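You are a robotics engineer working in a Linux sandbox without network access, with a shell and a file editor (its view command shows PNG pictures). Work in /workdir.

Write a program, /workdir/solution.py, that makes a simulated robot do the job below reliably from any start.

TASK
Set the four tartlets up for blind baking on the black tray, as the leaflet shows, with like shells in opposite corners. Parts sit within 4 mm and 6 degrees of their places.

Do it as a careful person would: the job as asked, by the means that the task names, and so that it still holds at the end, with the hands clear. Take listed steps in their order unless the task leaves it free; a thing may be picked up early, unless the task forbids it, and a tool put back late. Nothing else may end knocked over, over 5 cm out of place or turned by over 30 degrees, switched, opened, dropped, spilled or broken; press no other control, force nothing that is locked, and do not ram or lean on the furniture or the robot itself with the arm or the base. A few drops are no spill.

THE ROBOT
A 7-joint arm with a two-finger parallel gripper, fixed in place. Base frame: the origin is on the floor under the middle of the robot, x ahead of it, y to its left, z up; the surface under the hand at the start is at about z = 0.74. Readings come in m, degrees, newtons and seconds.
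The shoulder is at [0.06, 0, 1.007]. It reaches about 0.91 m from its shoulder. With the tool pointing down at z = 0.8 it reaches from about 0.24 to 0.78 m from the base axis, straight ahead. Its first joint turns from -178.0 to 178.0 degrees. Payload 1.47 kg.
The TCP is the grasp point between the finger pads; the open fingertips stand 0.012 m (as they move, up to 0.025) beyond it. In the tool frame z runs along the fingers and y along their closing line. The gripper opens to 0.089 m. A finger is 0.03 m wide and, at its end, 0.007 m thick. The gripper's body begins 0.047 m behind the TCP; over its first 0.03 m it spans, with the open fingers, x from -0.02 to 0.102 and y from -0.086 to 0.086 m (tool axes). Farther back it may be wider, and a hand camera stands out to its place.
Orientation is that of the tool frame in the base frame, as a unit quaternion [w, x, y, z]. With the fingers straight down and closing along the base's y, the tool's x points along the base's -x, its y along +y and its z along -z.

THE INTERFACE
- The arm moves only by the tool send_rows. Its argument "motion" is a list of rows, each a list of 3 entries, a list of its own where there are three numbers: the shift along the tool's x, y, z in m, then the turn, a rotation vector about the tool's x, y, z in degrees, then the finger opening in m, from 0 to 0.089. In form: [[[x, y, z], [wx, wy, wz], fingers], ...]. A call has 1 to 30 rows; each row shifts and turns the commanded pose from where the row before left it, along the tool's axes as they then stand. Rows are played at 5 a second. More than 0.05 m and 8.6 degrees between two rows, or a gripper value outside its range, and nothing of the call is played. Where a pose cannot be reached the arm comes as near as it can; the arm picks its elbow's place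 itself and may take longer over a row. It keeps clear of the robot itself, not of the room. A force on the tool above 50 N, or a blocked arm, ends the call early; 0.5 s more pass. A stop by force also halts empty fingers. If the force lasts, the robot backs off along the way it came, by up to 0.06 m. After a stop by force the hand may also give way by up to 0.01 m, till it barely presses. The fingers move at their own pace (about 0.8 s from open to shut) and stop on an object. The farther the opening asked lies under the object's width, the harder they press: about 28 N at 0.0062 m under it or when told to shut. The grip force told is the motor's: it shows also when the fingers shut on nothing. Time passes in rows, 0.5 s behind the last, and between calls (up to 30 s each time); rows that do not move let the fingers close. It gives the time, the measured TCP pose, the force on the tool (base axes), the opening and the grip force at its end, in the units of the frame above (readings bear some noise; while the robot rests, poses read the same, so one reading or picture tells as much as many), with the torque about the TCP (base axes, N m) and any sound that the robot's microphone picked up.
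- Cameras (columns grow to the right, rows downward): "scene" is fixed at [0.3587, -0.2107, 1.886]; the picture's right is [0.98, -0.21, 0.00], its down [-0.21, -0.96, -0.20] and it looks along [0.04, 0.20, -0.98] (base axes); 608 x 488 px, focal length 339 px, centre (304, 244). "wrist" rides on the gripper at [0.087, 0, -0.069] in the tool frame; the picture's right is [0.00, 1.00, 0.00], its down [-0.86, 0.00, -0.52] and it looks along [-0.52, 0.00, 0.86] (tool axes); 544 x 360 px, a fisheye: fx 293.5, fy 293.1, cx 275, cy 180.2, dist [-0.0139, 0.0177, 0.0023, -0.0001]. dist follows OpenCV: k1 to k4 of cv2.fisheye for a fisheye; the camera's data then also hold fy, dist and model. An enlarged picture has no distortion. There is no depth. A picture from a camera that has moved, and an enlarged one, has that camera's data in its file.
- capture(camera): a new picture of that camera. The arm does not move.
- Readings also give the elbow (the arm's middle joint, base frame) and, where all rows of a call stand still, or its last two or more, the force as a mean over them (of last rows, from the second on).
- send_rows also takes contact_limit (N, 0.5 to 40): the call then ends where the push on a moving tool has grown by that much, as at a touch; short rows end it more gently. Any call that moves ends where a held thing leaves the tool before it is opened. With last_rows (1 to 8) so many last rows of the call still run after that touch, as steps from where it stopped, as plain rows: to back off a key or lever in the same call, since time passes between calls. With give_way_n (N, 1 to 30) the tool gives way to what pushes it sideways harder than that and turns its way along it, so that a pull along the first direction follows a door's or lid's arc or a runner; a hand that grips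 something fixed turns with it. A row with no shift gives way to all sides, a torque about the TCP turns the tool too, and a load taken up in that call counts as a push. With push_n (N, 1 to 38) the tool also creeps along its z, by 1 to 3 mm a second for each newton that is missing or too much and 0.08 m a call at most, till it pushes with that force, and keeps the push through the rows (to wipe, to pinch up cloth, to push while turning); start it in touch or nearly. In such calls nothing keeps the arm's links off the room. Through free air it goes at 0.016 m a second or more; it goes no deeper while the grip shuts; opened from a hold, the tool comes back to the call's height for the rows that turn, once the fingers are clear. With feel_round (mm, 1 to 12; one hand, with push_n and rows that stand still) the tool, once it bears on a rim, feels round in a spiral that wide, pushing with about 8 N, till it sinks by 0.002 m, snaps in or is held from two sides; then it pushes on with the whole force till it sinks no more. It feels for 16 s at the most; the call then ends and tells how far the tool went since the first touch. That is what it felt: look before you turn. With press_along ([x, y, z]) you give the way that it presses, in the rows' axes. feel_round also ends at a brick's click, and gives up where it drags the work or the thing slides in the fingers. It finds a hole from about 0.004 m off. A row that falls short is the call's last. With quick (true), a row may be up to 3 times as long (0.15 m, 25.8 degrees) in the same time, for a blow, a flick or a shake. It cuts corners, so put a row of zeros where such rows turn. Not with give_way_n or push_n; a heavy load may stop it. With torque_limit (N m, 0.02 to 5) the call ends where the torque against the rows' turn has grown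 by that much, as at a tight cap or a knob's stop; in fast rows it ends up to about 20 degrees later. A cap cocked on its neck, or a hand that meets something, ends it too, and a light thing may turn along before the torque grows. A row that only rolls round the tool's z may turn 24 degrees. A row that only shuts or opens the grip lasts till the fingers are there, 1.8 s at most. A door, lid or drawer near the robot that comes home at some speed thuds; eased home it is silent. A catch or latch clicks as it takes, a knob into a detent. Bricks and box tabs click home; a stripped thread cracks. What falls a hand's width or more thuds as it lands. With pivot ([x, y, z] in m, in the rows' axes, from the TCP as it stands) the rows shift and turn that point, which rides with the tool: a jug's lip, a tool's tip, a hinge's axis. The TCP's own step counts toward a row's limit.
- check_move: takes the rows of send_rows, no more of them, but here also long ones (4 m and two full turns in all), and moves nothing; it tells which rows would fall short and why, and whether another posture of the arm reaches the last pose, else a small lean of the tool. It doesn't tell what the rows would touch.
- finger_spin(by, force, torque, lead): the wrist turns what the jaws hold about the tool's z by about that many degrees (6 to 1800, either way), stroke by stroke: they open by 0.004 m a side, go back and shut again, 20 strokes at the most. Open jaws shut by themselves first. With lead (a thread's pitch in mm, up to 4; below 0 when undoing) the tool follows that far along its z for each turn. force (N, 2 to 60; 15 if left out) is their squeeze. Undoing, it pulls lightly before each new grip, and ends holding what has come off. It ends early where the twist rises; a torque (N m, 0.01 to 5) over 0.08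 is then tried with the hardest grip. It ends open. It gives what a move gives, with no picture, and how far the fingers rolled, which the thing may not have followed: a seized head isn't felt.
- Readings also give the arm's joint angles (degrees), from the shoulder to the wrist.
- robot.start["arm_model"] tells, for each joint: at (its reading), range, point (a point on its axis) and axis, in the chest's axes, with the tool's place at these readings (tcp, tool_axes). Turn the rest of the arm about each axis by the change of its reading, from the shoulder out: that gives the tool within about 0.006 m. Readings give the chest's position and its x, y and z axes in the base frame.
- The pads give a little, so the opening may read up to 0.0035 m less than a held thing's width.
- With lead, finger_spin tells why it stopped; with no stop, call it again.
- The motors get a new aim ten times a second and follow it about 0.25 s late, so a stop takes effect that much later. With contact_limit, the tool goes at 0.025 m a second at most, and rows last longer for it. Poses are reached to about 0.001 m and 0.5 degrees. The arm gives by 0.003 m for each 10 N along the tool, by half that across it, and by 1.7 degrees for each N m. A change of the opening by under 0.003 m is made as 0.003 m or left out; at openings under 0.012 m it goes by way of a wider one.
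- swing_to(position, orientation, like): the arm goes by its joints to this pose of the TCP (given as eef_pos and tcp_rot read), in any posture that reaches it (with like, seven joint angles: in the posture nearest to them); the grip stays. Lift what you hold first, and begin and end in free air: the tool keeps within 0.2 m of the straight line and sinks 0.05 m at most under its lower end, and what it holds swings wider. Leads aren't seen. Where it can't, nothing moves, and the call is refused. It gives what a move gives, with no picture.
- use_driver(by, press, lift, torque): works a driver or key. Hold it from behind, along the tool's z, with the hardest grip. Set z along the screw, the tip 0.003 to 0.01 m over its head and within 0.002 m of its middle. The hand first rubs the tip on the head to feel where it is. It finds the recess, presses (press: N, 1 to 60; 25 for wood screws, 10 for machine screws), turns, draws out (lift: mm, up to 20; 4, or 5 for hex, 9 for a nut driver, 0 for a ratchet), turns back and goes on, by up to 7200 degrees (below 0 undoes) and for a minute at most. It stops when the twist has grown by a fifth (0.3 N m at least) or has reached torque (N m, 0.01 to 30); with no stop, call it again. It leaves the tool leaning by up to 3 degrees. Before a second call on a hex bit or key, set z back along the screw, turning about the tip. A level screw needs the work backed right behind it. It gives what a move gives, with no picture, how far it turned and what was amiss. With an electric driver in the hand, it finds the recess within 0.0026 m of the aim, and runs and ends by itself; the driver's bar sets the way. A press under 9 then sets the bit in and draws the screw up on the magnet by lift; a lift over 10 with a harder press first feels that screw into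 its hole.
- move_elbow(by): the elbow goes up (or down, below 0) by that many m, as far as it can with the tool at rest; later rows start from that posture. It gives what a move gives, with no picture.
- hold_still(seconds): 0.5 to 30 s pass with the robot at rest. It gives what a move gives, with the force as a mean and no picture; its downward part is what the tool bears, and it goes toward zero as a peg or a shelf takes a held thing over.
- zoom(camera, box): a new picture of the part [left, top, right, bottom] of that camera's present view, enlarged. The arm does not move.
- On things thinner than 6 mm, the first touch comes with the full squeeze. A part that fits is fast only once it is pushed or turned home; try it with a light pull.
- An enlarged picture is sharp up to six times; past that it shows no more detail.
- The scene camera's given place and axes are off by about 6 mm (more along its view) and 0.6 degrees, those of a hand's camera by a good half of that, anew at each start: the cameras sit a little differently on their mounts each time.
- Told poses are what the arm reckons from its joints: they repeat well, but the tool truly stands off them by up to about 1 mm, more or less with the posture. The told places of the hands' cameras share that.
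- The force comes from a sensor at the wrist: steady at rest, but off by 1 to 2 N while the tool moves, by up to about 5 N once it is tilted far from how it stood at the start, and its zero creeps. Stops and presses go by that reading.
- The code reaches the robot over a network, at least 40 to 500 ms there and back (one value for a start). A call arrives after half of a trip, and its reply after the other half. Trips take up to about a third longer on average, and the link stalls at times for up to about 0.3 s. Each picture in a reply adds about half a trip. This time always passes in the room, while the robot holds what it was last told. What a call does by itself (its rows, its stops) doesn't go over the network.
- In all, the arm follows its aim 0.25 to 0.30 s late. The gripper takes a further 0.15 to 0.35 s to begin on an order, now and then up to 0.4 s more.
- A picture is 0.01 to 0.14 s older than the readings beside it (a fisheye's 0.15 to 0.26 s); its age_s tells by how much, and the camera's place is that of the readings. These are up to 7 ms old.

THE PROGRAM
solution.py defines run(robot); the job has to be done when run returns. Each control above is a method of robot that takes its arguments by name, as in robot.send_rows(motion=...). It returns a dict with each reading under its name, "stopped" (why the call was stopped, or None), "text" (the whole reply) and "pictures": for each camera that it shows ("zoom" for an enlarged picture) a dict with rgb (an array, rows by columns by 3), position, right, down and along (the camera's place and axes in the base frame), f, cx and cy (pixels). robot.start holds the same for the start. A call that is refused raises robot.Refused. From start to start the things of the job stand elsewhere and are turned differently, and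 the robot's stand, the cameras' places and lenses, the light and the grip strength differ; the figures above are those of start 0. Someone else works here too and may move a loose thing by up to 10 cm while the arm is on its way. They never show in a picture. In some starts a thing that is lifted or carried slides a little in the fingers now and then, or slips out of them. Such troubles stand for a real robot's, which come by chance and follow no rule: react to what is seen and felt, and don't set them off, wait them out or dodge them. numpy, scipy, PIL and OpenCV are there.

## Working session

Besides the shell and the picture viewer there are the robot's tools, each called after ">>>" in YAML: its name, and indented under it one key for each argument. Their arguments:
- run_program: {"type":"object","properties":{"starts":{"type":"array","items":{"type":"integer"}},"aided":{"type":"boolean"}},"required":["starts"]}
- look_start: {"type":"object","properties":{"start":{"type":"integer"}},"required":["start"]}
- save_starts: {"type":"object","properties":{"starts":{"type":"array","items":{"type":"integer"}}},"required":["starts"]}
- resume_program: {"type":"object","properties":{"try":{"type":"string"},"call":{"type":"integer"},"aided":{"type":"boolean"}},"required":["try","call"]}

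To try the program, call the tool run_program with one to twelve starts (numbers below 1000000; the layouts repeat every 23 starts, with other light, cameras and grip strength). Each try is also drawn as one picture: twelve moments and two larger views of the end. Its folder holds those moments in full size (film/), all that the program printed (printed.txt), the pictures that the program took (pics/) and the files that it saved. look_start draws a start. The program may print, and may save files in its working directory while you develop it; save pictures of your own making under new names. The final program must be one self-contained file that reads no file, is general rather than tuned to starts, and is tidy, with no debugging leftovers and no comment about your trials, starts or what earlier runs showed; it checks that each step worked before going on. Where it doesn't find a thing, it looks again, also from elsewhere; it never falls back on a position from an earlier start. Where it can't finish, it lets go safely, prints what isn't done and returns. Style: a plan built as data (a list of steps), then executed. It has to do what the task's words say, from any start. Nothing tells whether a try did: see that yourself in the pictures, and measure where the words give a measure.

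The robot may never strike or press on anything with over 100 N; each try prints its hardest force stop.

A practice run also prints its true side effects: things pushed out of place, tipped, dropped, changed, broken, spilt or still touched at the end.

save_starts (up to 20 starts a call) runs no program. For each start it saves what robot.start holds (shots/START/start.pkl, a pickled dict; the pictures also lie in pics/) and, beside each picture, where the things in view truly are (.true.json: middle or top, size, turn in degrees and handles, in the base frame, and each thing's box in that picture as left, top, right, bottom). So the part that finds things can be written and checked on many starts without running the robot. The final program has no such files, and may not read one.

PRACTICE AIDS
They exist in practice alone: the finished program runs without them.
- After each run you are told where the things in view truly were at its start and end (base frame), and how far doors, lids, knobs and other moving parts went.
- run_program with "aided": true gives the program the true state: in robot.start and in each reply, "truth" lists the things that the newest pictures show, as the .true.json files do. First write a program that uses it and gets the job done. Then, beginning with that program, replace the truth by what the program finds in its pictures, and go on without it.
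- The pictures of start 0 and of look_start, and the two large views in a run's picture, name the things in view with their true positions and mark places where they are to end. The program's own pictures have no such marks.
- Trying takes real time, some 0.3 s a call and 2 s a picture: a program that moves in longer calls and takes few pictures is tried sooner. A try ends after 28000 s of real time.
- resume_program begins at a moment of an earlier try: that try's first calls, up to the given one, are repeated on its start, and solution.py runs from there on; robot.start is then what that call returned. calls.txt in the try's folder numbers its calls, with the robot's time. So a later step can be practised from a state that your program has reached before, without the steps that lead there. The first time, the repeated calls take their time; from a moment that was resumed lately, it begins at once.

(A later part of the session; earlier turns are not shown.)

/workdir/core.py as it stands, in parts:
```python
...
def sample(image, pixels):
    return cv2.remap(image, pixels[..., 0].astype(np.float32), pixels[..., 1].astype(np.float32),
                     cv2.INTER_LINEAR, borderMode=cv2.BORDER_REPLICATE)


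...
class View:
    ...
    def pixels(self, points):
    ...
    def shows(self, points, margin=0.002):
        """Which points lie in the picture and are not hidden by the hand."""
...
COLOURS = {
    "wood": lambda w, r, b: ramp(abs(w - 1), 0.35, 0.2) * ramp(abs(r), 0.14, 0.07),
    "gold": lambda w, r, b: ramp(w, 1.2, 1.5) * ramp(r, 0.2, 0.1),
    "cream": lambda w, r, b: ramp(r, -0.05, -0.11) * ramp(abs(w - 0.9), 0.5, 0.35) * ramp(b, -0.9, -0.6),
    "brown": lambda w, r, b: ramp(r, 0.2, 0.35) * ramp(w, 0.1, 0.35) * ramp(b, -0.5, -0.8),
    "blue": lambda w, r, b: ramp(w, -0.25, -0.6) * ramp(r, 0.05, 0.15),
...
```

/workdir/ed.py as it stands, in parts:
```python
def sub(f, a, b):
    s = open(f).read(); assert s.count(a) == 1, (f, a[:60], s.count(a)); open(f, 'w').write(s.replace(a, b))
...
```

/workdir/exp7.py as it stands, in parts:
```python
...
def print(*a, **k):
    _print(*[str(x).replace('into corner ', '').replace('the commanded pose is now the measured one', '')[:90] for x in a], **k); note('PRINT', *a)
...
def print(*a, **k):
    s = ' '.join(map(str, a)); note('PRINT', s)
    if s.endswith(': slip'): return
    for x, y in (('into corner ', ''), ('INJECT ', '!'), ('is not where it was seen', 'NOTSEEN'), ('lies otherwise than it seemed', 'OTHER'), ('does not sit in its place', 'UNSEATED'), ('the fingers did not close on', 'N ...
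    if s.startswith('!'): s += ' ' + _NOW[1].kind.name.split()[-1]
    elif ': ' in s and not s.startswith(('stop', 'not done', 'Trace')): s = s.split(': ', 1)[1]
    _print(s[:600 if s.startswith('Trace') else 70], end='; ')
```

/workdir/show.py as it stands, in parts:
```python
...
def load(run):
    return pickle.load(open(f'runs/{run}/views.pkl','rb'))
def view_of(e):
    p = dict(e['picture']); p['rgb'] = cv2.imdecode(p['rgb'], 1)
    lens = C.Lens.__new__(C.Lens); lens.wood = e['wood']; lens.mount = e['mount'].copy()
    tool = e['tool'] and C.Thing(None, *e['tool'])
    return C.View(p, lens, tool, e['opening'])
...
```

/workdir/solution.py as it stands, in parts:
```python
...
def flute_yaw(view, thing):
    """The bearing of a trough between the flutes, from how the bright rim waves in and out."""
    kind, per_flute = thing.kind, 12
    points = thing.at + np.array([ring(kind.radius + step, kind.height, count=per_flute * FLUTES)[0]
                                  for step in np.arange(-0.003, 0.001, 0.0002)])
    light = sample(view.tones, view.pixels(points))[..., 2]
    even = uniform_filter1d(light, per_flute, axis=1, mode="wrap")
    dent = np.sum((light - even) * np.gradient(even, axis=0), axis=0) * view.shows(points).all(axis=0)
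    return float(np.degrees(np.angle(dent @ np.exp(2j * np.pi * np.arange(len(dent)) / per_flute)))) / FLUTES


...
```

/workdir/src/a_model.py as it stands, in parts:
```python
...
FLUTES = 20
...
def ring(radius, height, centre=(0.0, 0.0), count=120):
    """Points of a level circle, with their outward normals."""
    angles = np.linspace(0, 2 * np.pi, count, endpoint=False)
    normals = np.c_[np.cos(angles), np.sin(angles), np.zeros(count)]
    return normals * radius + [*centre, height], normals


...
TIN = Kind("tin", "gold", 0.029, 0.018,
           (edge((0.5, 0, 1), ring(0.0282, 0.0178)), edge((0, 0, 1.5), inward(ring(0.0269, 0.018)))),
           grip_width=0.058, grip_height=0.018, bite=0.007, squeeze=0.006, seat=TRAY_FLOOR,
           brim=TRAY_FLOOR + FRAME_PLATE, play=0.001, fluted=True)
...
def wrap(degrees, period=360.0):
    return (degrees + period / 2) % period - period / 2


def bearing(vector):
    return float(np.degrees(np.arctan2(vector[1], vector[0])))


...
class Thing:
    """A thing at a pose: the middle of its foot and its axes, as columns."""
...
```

View /tmp/m.png

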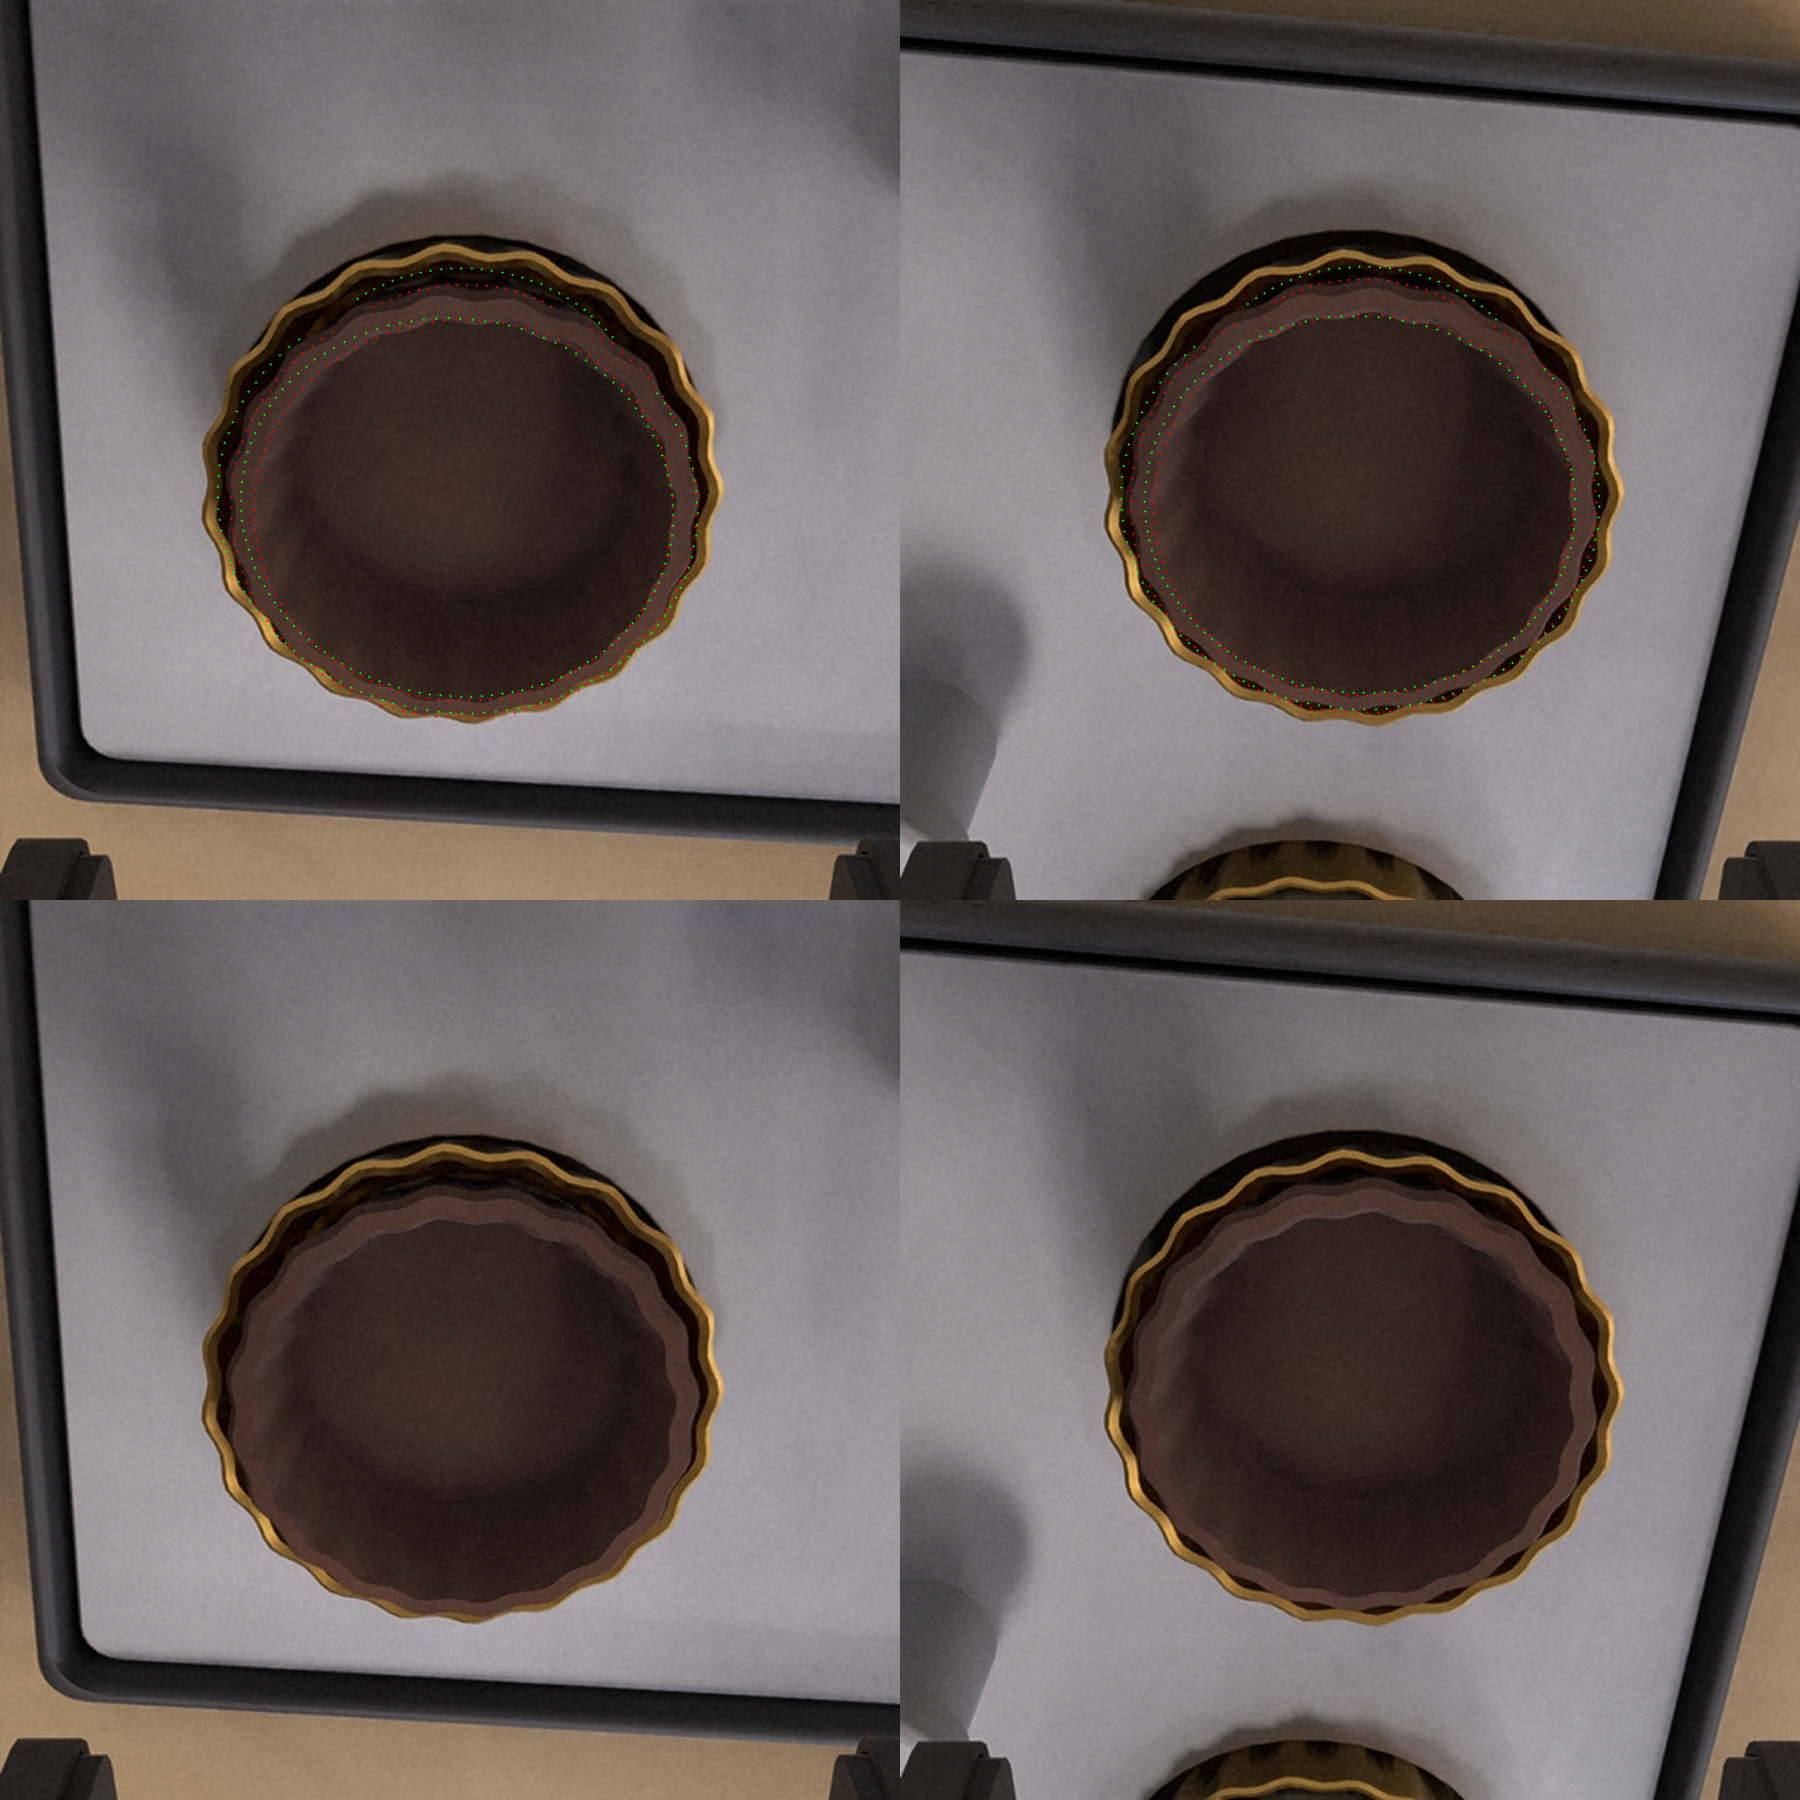

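```bash
cd /workdir && sed -n 1,110p src/a_model.py | grep -n -A22 'class Kind' ; grep -n 'Kind(' src/a_model.py; cat > t23.py <<'E'
import re, glob, numpy as np, core as C, pickle, os
from show import load, view_of
from scipy.ndimage import uniform_filter1d
def fy(view, thing, lo, hi, gold=False):
    kind, per = thing.kind, 12
    points = thing.at + np.array([C.ring(kind.radius + s, kind.height, count=per * C.FLUTES)[0] for s in np.arange(lo, hi, 0.0002)])
    tones = C.sample(view.tones, view.pixels(points)); light = tones[..., 2]
    even = uniform_filter1d(light, per, axis=1, mode="wrap")
    d = (light - even) * np.gradient(even, axis=0)
    if gold and kind is not C.TIN:
        g = C.COLOURS['gold'](*tones.transpose(2,0,1)); g = uniform_filter1d(g, per, axis=1, mode='wrap'); d = d*(g<0.05)
    dent = np.sum(d, axis=0) * view.shows(points).all(axis=0)
    z = dent @ np.exp(2j * np.pi * np.arange(len(dent)) / per)
    return float(np.degrees(np.angle(z))) / C.FLUTES, abs(z)
V={'old':(-.003,.001),'in1':(-.003,-.0009),'in2':(-.0035,-.0007),'in3':(-.003,-.0005),'in4':(-.004,-.001),'gold':(-.003,.001,True)}
R={}
for d in sorted(glob.glob('runs/02[46789]*')+glob.glob('runs/031*')):
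    L=load(d[5:]); n=None; tray=None
    for l in open(d+'/trace.txt'):
        if m:=re.match(r'\s*# view (\d+)',l):
            n=int(m[1]); f=[f for f in L[n]['fits'] if f[0]=='TRAY' and f[3]==4]
            if f: tray=C.bearing(max(f,key=lambda f:f[4])[2][:,0])
        if (m:=re.match(r'\s*# check (plain|cocoa).*\] (\S+) (\S+)',l)) and float(m[2])==0:
            k=m[1].upper(); f=max((f for f in L[n]['fits'] if f[0]==k and f[3]==2),key=lambda f:f[4])
            v=view_of(L[n]); th=C.Thing(getattr(C,k),f[1],f[2])
            R.setdefault(k,[]).append(([C.wrap(fy(v,th,*a)[0]-tray,18) for a in V.values()],d[5:],n))
print(list(V))
for k,v in R.items():
    a=np.array([x[0] for x in v]); ok=np.array([not x[1].startswith('031') for x in v])
    print(k,ok.sum(),'mean',a[ok].mean(0).round(1),'sd',a[ok].std(0).round(1))
    for x in v:
        if max(abs(np.array(x[0])))>2.5: print('  ',np.round(x[0],1),*x[1:])
E
python t23.py
```

```text
69:class Kind:
70-    """Shape, look and handling of one kind of thing; heights count from its foot."""
71-    name: str
72-    colour: str
73-    radius: float
74-    height: float
75-    edges: tuple = ()
76-    grip_width: float = 0.0
77-    grip_height: float = 0.0
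78-    bite: float = 0.0           # how far the fingertips reach below the grip height
79-    squeeze: float = 0.0        # how far under the grip width the fingers are told to close
80-    seat: float = 0.0           # height of its foot over the table when it is in its place
81-    brim: float = 0.0           # height over the table of what the fingers would land on there
82-    play: float = 0.0           # how far off the middle of its vessel it may be set down
83-    fluted: bool = False
84-
85-
86-def shell(name, colour, contrast):
87-    edges = (edge(contrast, ring(0.021, 0.0), ring(0.0252, 0.0178)), edge((0, 0, 3), inward(ring(0.0227, 0.018))))
88-    return Kind(name, colour, 0.026, 0.018, edges, grip_width=0.052, grip_height=0.018, bite=0.0055,
89-                squeeze=0.0038, seat=TRAY_FLOOR + 0.0036, brim=TRAY_FLOOR + 0.018, play=0.001, fluted=True)
90-
91-
88:    return Kind(name, colour, 0.026, 0.018, edges, grip_width=0.052, grip_height=0.018, bite=0.0055,
92:TRAY = Kind("tray", "black", 0.136, TRAY_HEIGHT, (edge((-1, 0, -0.1), rectangle((0.2037, 0.1738), 0.0175)),))
93:FRAME = Kind("frame", "grey", 0.129, 0.040,
97:HOLE = Kind("hole", "black", HOLE_RADIUS, 0.0, (edge((0, 0, -1), ring(HOLE_RADIUS, 0.0)),))
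98:TIN = Kind("tin", "gold", 0.029, 0.018,
102:BOTTOM = Kind("loose bottom", "grey", 0.022, 0.0016, (edge((-0.6, 0, 1), ring(0.022, 0.0016)),),
107:WEIGHT = Kind("pie weight", "blue", 0.0205, 0.034,
113:RAIL = Kind("rail", "rail", 0.15, RAIL_HEIGHT)
114:LEAFLET = Kind("leaflet", "white", 0.21, LEAFLET_HEIGHT)
['old', 'in1', 'in2', 'in3', 'in4', 'gold']
COCOA 52 mean [0.5 0.2 0.2 0.3 0.1 0.3] sd [1.3 1.2 1.2 1.2 1.3 1.3]
   [-4.8 -4.3 -4.8 -4.5 -5.  -5. ] 024_start75 66
   [2.  2.3 2.2 2.6 1.9 1.7] 026_start96 53
   [3.3 3.  3.1 3.3 3.2 3.4] 029_start123 45
   [-3.6 -6.6 -6.5 -5.1 -7.1 -7. ] 031_start119 64
   [ 6.   9.  -8.8 -8.6 -8.6 -8.5] 031_start124 66
   [ 5.8  8.8 -8.9 -9.  -8.7 -8.6] 031_start124 68
   [-8.9 -6.8 -7.1 -7.1 -7.3 -6.9] 031_start125 63
   [-8.8 -6.9 -7.2 -7.2 -7.3 -7. ] 031_start125 65
PLAIN 52 mean [ 0.   0.   0.   0.   0.  -0.1] sd [1. 1. 1. 1. 1. 1.]
   [-4.9 -5.1 -5.1 -5.  -5.1 -5.2] 029_start123 48
   [-5.3 -5.6 -5.6 -5.6 -5.5 -5.6] 031_start119 54
   [-5.2 -5.7 -5.7 -5.7 -5.6 -5.7] 031_start119 56
   [-7.3 -7.6 -7.6 -7.5 -7.5 -7.6] 031_start119 67
   [-7.2 -7.5 -7.4 -7.3 -7.5 -7.4] 031_start119 69
   [-7.2 -7.6 -7.6 -7.6 -7.4 -7.2] 031_start119 73
   [-6.1 -6.5 -6.5 -6.5 -6.4 -6.5] 031_start124 57
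   [-6.1 -6.6 -6.6 -6.5 -6.6 -6.6] 031_start124 59
   [-6.1 -6.7 -6.6 -6.7 -6.5 -6.5] 031_start124 75
   [-6.2 -6.7 -6.7 -6.7 -6.6 -6.5] 031_start124 77
   [-6.2 -6.8 -6.8 -6.8 -6.7 -6.5] 031_start125 54
   [-6.4 -7.  -6.9 -7.  -6.9 -6.5] 031_start125 56
   [-6.6 -6.9 -6.9 -6.9 -7.  -7. ] 031_start125 72
   [-6.7 -6.8 -6.9 -6.9 -7.  -6.9] 031_start125 74
```

```bash
cd /workdir && cat > t24.py <<'E'
exec(open('t23.py').read().split("V={")[0])
R={}
for d in sorted(glob.glob('runs/02[46789]*')+glob.glob('runs/031*')):
    L=load(d[5:]); n=None; prev=''
    for l in open(d+'/trace.txt'):
        if m:=re.match(r'\s*# view (\d+)',l): n=int(m[1])
        if (m:=re.match(r'\s*# examined.*\] (\S+) (\S+)',l)) and float(m[1])==0:
            fs=[f for f in L[n]['fits'] if f[0] in('PLAIN','COCOA') and f[3]==2]
            if not fs: continue
            f=max(fs,key=lambda f:f[4]); v=view_of(L[n]); th=C.Thing(getattr(C,f[0]),f[1],f[2])
            a,b=fy(v,th,-.003,.001),fy(v,th,-.003,-.0009)
            R.setdefault(f[0],[]).append((C.wrap(a[0]-b[0],18),a[1],b[1],d[5:],n))
for k,v in R.items():
    a=np.array([x[:3] for x in v]); print(k,len(a),a.mean(0).round(2),a.std(0).round(2),a.min(0).round(2),[(round(x[0],1),*x[3:]) for x in v if abs(x[0])>1.2])
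E
python t24.py
```

```text
COCOA 71 [-0.16 15.7   9.96] [0.29 2.52 1.57] [-2.49 10.38  6.23] [(-2.5, '031_start125', 66)]
PLAIN 73 [-0.17  6.98  3.32] [0.15 5.88 1.92] [-0.43  4.15  1.81] []
```

```bash
cd /workdir && PYTHONPATH=. python - <<'E'
from ed import *
sub(B,'''    """The bearing of a trough between the flutes, from how the bright rim waves in and out."""
    kind, per_flute = thing.kind, 12
    points = thing.at + np.array([ring(kind.radius + step, kind.height, count=per_flute * FLUTES)[0]
                                  for step in np.arange(-0.003, 0.001, 0.0002)])
''','''    """The bearing of a trough between the flutes, from how the bright rim waves in and out."""
    kind, per_flute = thing.kind, 12
    outermost = 0.001 if kind is TIN else -0.0009       # the outer edge of a shell may lie against its tin
    points = thing.at + np.array([ring(kind.radius + step, kind.height, count=per_flute * FLUTES)[0]
                                  for step in np.arange(-0.003, outermost, 0.0002)])
''')
E
./build.sh; python -c "import ast;ast.parse(open('solution.py').read())"; awk 'length>120' solution.py; grep -n 'note' solution.py; cat src/a_model.py src/c_hand.py
```

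```text
"""Sets four tartlets up for blind baking on the black tray.

The frame goes into the tray; then each of its corners gets a fluted tin, a loose bottom, a shell
and a pie weight. Everything is found with the wrist camera: roughly by its colour on a map of the
table, then exactly by fitting its outline to a close picture. Lengths are in m, angles in degrees.
"""
from collections import Counter
from contextlib import suppress
from dataclasses import dataclass, field, replace
from itertools import chain, product

import cv2
import numpy as np
from scipy.ndimage import uniform_filter1d
from scipy.optimize import least_squares
from scipy.spatial.transform import Rotation

# ------------------------------------------------------------------------------------ the things

TABLE = 0.74
UP = np.array([0.0, 0.0, 1.0])
TRAY_SIZE, TRAY_HEIGHT, TRAY_FLOOR = (0.206, 0.176), 0.018, 0.004
FRAME_SIZE, FRAME_PLATE = (0.197, 0.167), 0.009
HOLE_OFFSET, HOLE_RADIUS = np.array([0.052, 0.041]), 0.0281
CORNERS = ((1, 1), (-1, 1), (-1, -1), (1, -1))
RAIL_SIZE, RAIL_HEIGHT = (0.30, 0.022), 0.014
LEAFLET_WIDTH, LEAFLET_DEPTH, LEAFLET_HEIGHT = 0.42, 0.15, 0.26
FLUTES = 20


class Trouble(Exception):
    """A step did not go as meant; the text says what was seen or felt."""


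def ring(radius, height, centre=(0.0, 0.0), count=120):
    """Points of a level circle, with their outward normals."""
    angles = np.linspace(0, 2 * np.pi, count, endpoint=False)
    normals = np.c_[np.cos(angles), np.sin(angles), np.zeros(count)]
    return normals * radius + [*centre, height], normals


def rectangle(size, height, count=40, corner=0.008):
    """Points of a level rectangle without its corners, with their outward normals."""
    points, normals = [], []
    for axis, sign in product((0, 1), (1, -1)):
        side = np.full((count, 3), height, float)
        side[:, axis] = sign * size[axis] / 2
        side[:, 1 - axis] = np.linspace(-1, 1, count) * (size[1 - axis] / 2 - corner)
        points.append(side)
        normals.append(np.tile(sign * np.eye(3)[axis], (count, 1)))
    return np.vstack(points), np.vstack(normals)


def joined(loops):
    return tuple(np.vstack(part) for part in zip(*loops))


def edge(contrast, *loops):
    """An edge to look for. One loop shows all round; several, from the foot up, span a wall of which the
    silhouette shows. The contrast tells how warmth, redness and brightness rise against the normals."""
    return np.array([points for points, _ in loops]), loops[0][1], np.float32(contrast)


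def inward(loop):
    return loop[0], -loop[1]


@dataclass(frozen=True, eq=False)
class Kind:
    """Shape, look and handling of one kind of thing; heights count from its foot."""
    name: str
    colour: str
    radius: float
    height: float
    edges: tuple = ()
    grip_width: float = 0.0
    grip_height: float = 0.0
    bite: float = 0.0           # how far the fingertips reach below the grip height
    squeeze: float = 0.0        # how far under the grip width the fingers are told to close
    seat: float = 0.0           # height of its foot over the table when it is in its place
    brim: float = 0.0           # height over the table of what the fingers would land on there
    play: float = 0.0           # how far off the middle of its vessel it may be set down
    fluted: bool = False


def shell(name, colour, contrast):
    edges = (edge(contrast, ring(0.021, 0.0), ring(0.0252, 0.0178)), edge((0, 0, 3), inward(ring(0.0227, 0.018))))
    return Kind(name, colour, 0.026, 0.018, edges, grip_width=0.052, grip_height=0.018, bite=0.0055,
                squeeze=0.0038, seat=TRAY_FLOOR + 0.0036, brim=TRAY_FLOOR + 0.018, play=0.001, fluted=True)


TRAY = Kind("tray", "black", 0.136, TRAY_HEIGHT, (edge((-1, 0, -0.1), rectangle((0.2037, 0.1738), 0.0175)),))
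FRAME = Kind("frame", "grey", 0.129, 0.040,
             (edge((-0.6, 0, 1), joined([rectangle(FRAME_SIZE, FRAME_PLATE)] + [
                 inward(ring(HOLE_RADIUS, FRAME_PLATE, HOLE_OFFSET * corner, 60)) for corner in CORNERS])),),
             grip_width=0.022, grip_height=0.036, bite=0.018, squeeze=0.008, seat=TRAY_FLOOR, brim=TRAY_HEIGHT)
HOLE = Kind("hole", "black", HOLE_RADIUS, 0.0, (edge((0, 0, -1), ring(HOLE_RADIUS, 0.0)),))
TIN = Kind("tin", "gold", 0.029, 0.018,
           (edge((0.5, 0, 1), ring(0.0282, 0.0178)), edge((0, 0, 1.5), inward(ring(0.0269, 0.018)))),
           grip_width=0.058, grip_height=0.018, bite=0.007, squeeze=0.006, seat=TRAY_FLOOR,
           brim=TRAY_FLOOR + FRAME_PLATE, play=0.001, fluted=True)
BOTTOM = Kind("loose bottom", "grey", 0.022, 0.0016, (edge((-0.6, 0, 1), ring(0.022, 0.0016)),),
              grip_width=0.044, grip_height=0.001, bite=0.004, squeeze=0.006, seat=TRAY_FLOOR + 0.002,
              brim=TRAY_FLOOR + 0.017)
PLAIN = shell("plain shell", "cream", (0, -2.5, 1.2))
COCOA = shell("cocoa shell", "brown", (0, 1.5, -0.1))
WEIGHT = Kind("pie weight", "blue", 0.0205, 0.034,
              (edge((-0.5, 0, 0), ring(0.0204, 0.0095), ring(0.0204, 0.011)),
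               edge((-0.5, 0, 0), *(ring(*size, count=50) for size in ((0.0087, 0.028), (0.0087, 0.0315),
                                                                       (0.007, 0.034))))),
              grip_width=0.0175, grip_height=0.030, bite=0.010, squeeze=0.006, seat=TRAY_FLOOR + 0.0066,
              brim=TRAY_FLOOR + 0.020, play=0.0012)
RAIL = Kind("rail", "rail", 0.15, RAIL_HEIGHT)
LEAFLET = Kind("leaflet", "white", 0.21, LEAFLET_HEIGHT)
ROUND_KINDS = (TIN, BOTTOM, PLAIN, COCOA, WEIGHT)


def turn(degrees, axis=UP):
    return Rotation.from_rotvec(np.radians(degrees) * np.asarray(axis, float)).as_matrix()


def wrap(degrees, period=360.0):
    return (degrees + period / 2) % period - period / 2


def bearing(vector):
    return float(np.degrees(np.arctan2(vector[1], vector[0])))


@dataclass(eq=False)
class Thing:
    """A thing at a pose: the middle of its foot and its axes, as columns."""
    kind: Kind
    at: np.ndarray
    axes: np.ndarray = field(default_factory=lambda: np.eye(3))

    @property
    def yaw(self):
        return bearing(self.axes[:, 0])

    @property
    def tilt(self):
        return float(np.degrees(np.arccos(np.clip(self.axes[2, 2], -1, 1))))

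    def point(self, local):
        return self.at + np.asarray(local) @ self.axes.T

    def local(self, point):
        return (np.asarray(point) - self.at) @ self.axes

    def relative(self, other):
        """The other thing's pose in this one's axes."""
        return Thing(other.kind, self.local(other.at), self.axes.T @ other.axes)

    def absolute(self, other):
        """The pose of a thing that is given in this one's axes."""
        return Thing(other.kind, self.point(other.at), self.axes @ other.axes)

    @property
    def grip(self):
        return self.point(UP * self.kind.grip_height)

    def lifted_to(self, height):
        """The thing with its foot at a height over the table."""
        return replace(self, at=np.array([*self.at[:2], TABLE + height]))

    def levelled(self, height):
        return replace(self, axes=turn(self.yaw)).lifted_to(height)

    def moved(self, change):
        """The thing shifted by change[:3] and turned by change[3:] (radians) about where it is gripped."""
        spin = Rotation.from_rotvec(change[3:]).as_matrix()
        return Thing(self.kind, self.grip + change[:3] + spin @ (self.at - self.grip), spin @ self.axes)

    def outline(self, eye):
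        """The edge points that show from the eye, in the thing's own axes, their normals and contrasts."""
        parts = []
        for loops, normals, contrast in self.kind.edges:
            walls = np.cross(np.cross(UP, normals), np.diff(loops, axis=0))
            averted = np.sum(walls * (self.local(eye) - loops[1:]), axis=2) < 0
            points = loops[averted.sum(axis=0), np.arange(len(normals))]
            parts.append((points, normals, np.tile(contrast, (len(points), 1))))
        return joined(parts)


def apart(one, other):
    """Level distance between two points."""
    return float(np.hypot(one[0] - other[0], one[1] - other[1]))


def fingertip(opening):
    """How far the fingertips stand beyond the TCP: they swing on 55 mm links."""
    return np.sqrt(0.055 ** 2 - (opening / 2 - 0.009) ** 2) - 0.030


# ------------------------------------------------------------------------------------- the hand

SHOULDER = np.array([0.06, 0.0, 1.007])
ARM_LENGTH, WRIST_LENGTH, WRIST_OFFSET = 0.6488, 0.247, 0.076
WIDE = 0.088


@dataclass(frozen=True)
class Pose:
    """A pose of the TCP with a level closing line. The camera's side faces yaw; the fingers lean that way."""
    at: np.ndarray
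    yaw: float
    lean: float = 0.0

    @property
    def axes(self):
        return turn(self.yaw) @ np.diag([1.0, -1.0, -1.0]) @ turn(self.lean, (0, 1, 0))

    @property
    def twist(self):
        """The yaw as the last joint sees it."""
        return wrap(self.yaw - bearing(self.at - SHOULDER))

    def shifted(self, shift):
        return replace(self, at=self.at + shift)

    def backed(self, distance):
        return self.shifted(-distance * self.axes[:, 2])

    def towards(self, goal, share):
        """The pose so far along the arc round the shoulder that leads to the goal."""
        arc = wrap(bearing(goal.at - SHOULDER) - bearing(self.at - SHOULDER))
        way = (1 - share) * (self.at - SHOULDER) + share * turn(-arc) @ (goal.at - SHOULDER)
        return Pose(SHOULDER + turn(share * arc) @ way, self.yaw + share * (arc + goal.twist - self.twist),
                    self.lean + share * (goal.lean - self.lean))

    def spare_reach(self):
        fingers = self.axes[:, 2]
        wrist = self.at - WRIST_LENGTH * fingers - SHOULDER
        along = wrist @ fingers
        return ARM_LENGTH - np.hypot(along, np.linalg.norm(wrist - along * fingers) - WRIST_OFFSET)

    def clearance(self, points, opening):
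        """The least distance from the hand to the points."""
        tip, half = fingertip(opening), opening / 2
        boxes = np.array([
            [(-0.015, half, tip - 0.02), (0.015, half + 0.008, tip)],
            [(-0.016, half, -0.047), (0.016, half + 0.02, tip - 0.02)],
            [(-0.02, 0.0, -0.047), (0.02, 0.075, -0.03)],
            [(-0.02, 0.0, -0.077), (0.102, 0.086, -0.047)],
            [(-0.04, 0.0, -0.15), (0.12, 0.086, -0.077)],
            [(-0.06, 0.0, -0.31), (0.06, 0.07, -0.15)]])
        local = (points - self.at) @ self.axes
        local[:, 1] = abs(local[:, 1])
        gaps = np.maximum(boxes[:, None, 0] - local, local - boxes[:, None, 1])
        distances = np.linalg.norm(np.maximum(gaps, 0), axis=2) + np.minimum(gaps.max(axis=2), 0)
        return float(distances.min(initial=1.0))


class Hand:
    """Moves the tool between poses and takes its pictures."""

    def __init__(self, robot):
        self.robot, self.reading, self.asked = robot, robot.start, WIDE
        wrist, tool = robot.start["pictures"]["wrist"], self.tool
        self.camera = tool.relative(Thing(None, np.array(wrist["position"]), camera_axes(wrist)))
        self.lens = None

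    @property
    def tool(self):
        w, x, y, z = self.reading["tcp_rot"]
        return Thing(None, np.array(self.reading["eef_pos"], float), Rotation.from_quat([x, y, z, w]).as_matrix())

    @property
    def pose(self):
        tool = self.tool
        yaw = bearing(tool.axes[:, 1]) + 90
        outward = turn(yaw)[:, 0]
        return Pose(tool.at, yaw, float(np.degrees(np.arctan2(tool.axes[:, 2] @ outward, -tool.axes[2, 2]))))

    @property
    def opening(self):
        return self.reading["opening"]

    @property
    def gripping(self):
        return self.reading["gripper_force"] > 2 and self.opening > self.asked + 0.0003

    @property
    def wound_up(self):
        """Whether the first joint has turned away from the hand, or the wrist over, as they do near the stand."""
        joints = self.reading["joint angles"]
        return abs(joints[0] - bearing(self.tool.at - SHOULDER)) > 60 or abs(joints[4]) > 90

    def call(self, control, **arguments):
        try:
            return getattr(self.robot, control)(**arguments)
        except self.robot.Refused as refusal:
            raise Trouble(f"{control} was refused: {refusal}") from refusal

    def send(self, rows, **options):
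        """Plays the rows; gives why they were stopped, if they were."""
        for first in range(0, len(rows), 30):
            self.reading = self.call("send_rows", motion=rows[first:first + 30], **options)
            if self.reading["stopped"]:
                return self.reading["stopped"]
        return None

    def still(self, count):
        return [[[0, 0, 0], [0, 0, 0], self.asked]] * count

    def rows(self, path, pace):
        """Rows through the poses of the path, each leg eased in and out, and a few to settle."""
        tool, start = self.tool, self.pose
        at, axes, rows = tool.at, tool.axes, []
        for goal in path:
            angle = np.hypot(start.towards(goal, 1).yaw - start.yaw, goal.lean - start.lean)
            middle = start.towards(goal, 0.5).at
            length = np.linalg.norm(middle - start.at) + np.linalg.norm(middle - goal.at)
            count = int(np.ceil(1.3 * max(length / pace, angle / 7.5, 0.1)))
            speeds = np.minimum(np.minimum(np.arange(count), np.arange(count)[::-1]) + 1, max(count / 4, 1))
            for share in np.cumsum(speeds) / speeds.sum():
                pose = start.towards(goal, share)
                spin = Rotation.from_matrix(axes.T @ pose.axes).as_rotvec(degrees=True)
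                rows.append([((pose.at - at) @ axes).tolist(), spin.tolist(), self.asked])
                at, axes = pose.at, pose.axes
            start = goal
        return rows + self.still(3)

    def move(self, *path, opening=None, pace=0.04):
        """Goes through the poses, and makes up for a small miss at the last."""
        if opening is not None:
            self.asked = float(opening)
        for legs, tolerance in ((path, 0.0015), (path[-1:], 0.004)):
            stopped = self.send(self.rows(legs, pace))
            if stopped:
                raise Trouble(f"the hand was {stopped}")
            if np.linalg.norm(self.tool.at - path[-1].at) < tolerance:
                return
        raise Trouble("the hand cannot reach its pose")

    def feel(self, goal, force=4.0, pace=0.004):
        """Moves slowly until something is touched; gives whether it was."""
        return self.send(self.rows([goal], pace), contact_limit=force) is not None

    def swing(self, goal):
        """Goes to a pose high over the table by the joints, into the upright posture of the arm."""
        x, y, z, w = Rotation.from_matrix(goal.axes).as_quat().tolist()
        like = [bearing(goal.at - SHOULDER), 0, 0, 120, 0, 60 - goal.lean, -goal.twist]
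        self.reading = self.call("swing_to", position=goal.at.tolist(), orientation=[w, x, y, z], like=like)
        self.send(self.still(2))

    def unwind(self):
        """Rises to a spot in the open, and swings the arm back into its upright posture there."""
        heading, pose = bearing(self.tool.at - SHOULDER), self.pose
        goal = Pose(SHOULDER + turn(heading) @ [0.48, 0, -0.06], heading)
        with suppress(Trouble):
            self.move(pose.shifted(UP * max(TABLE + 0.13 - pose.at[2], 0)), goal, pace=0.03)
        if self.tool.at[2] > TABLE + 0.12:
            self.swing(goal)

    def fingers(self, opening):
        self.asked = float(opening)
        self.send(self.still(1))

    def pinch(self, opening):
        """Sets the opening while the fingertips bear lightly on what lies below."""
        self.asked = float(opening)
        self.send(self.still(8), push_n=3)

    def capture(self):
        return self.call("capture", camera="wrist")["pictures"]["wrist"], self.tool, self.opening

    def look(self):
        picture, tool, opening = self.capture()
        return View(picture, self.lens, tool, opening)

    def look_at(self, *spheres):
        """An enlarged view that takes in the spheres, each a middle and a radius."""
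        wrist, camera, corners = self.robot.start["pictures"]["wrist"], self.tool.absolute(self.camera), []
        for middle, radius in spheres:
            ray = camera.local(middle)
            across = max(np.hypot(ray[0], ray[1]), 1e-9)
            pixel = ray[:2] / across * np.arctan2(across, ray[2]) * wrist["f"] + [wrist["cx"], wrist["cy"]]
            half = max(wrist["f"] * radius / np.linalg.norm(ray), 46)
            corners += [pixel - half, pixel + half]
        size = wrist["rgb"].shape[1::-1]
        low, high = np.clip(np.min(corners, axis=0), 0, size), np.clip(np.max(corners, axis=0), 0, size)
        if min(high - low) < 40:
            return self.look()
        picture = self.call("zoom", camera="wrist", box=[int(v) for v in (*low, *high)])["pictures"]["zoom"]
        return View(picture, self.lens, self.tool, self.opening)

    def looking_down(self, eye, yaw):
        """The pose that has the camera at a point, looking straight down."""
        along = self.camera.axes[:, 2]
        pose = Pose(eye, yaw, float(np.degrees(np.arctan2(-along[0], along[2]))))
        return pose.shifted(-pose.axes @ self.camera.at)
```

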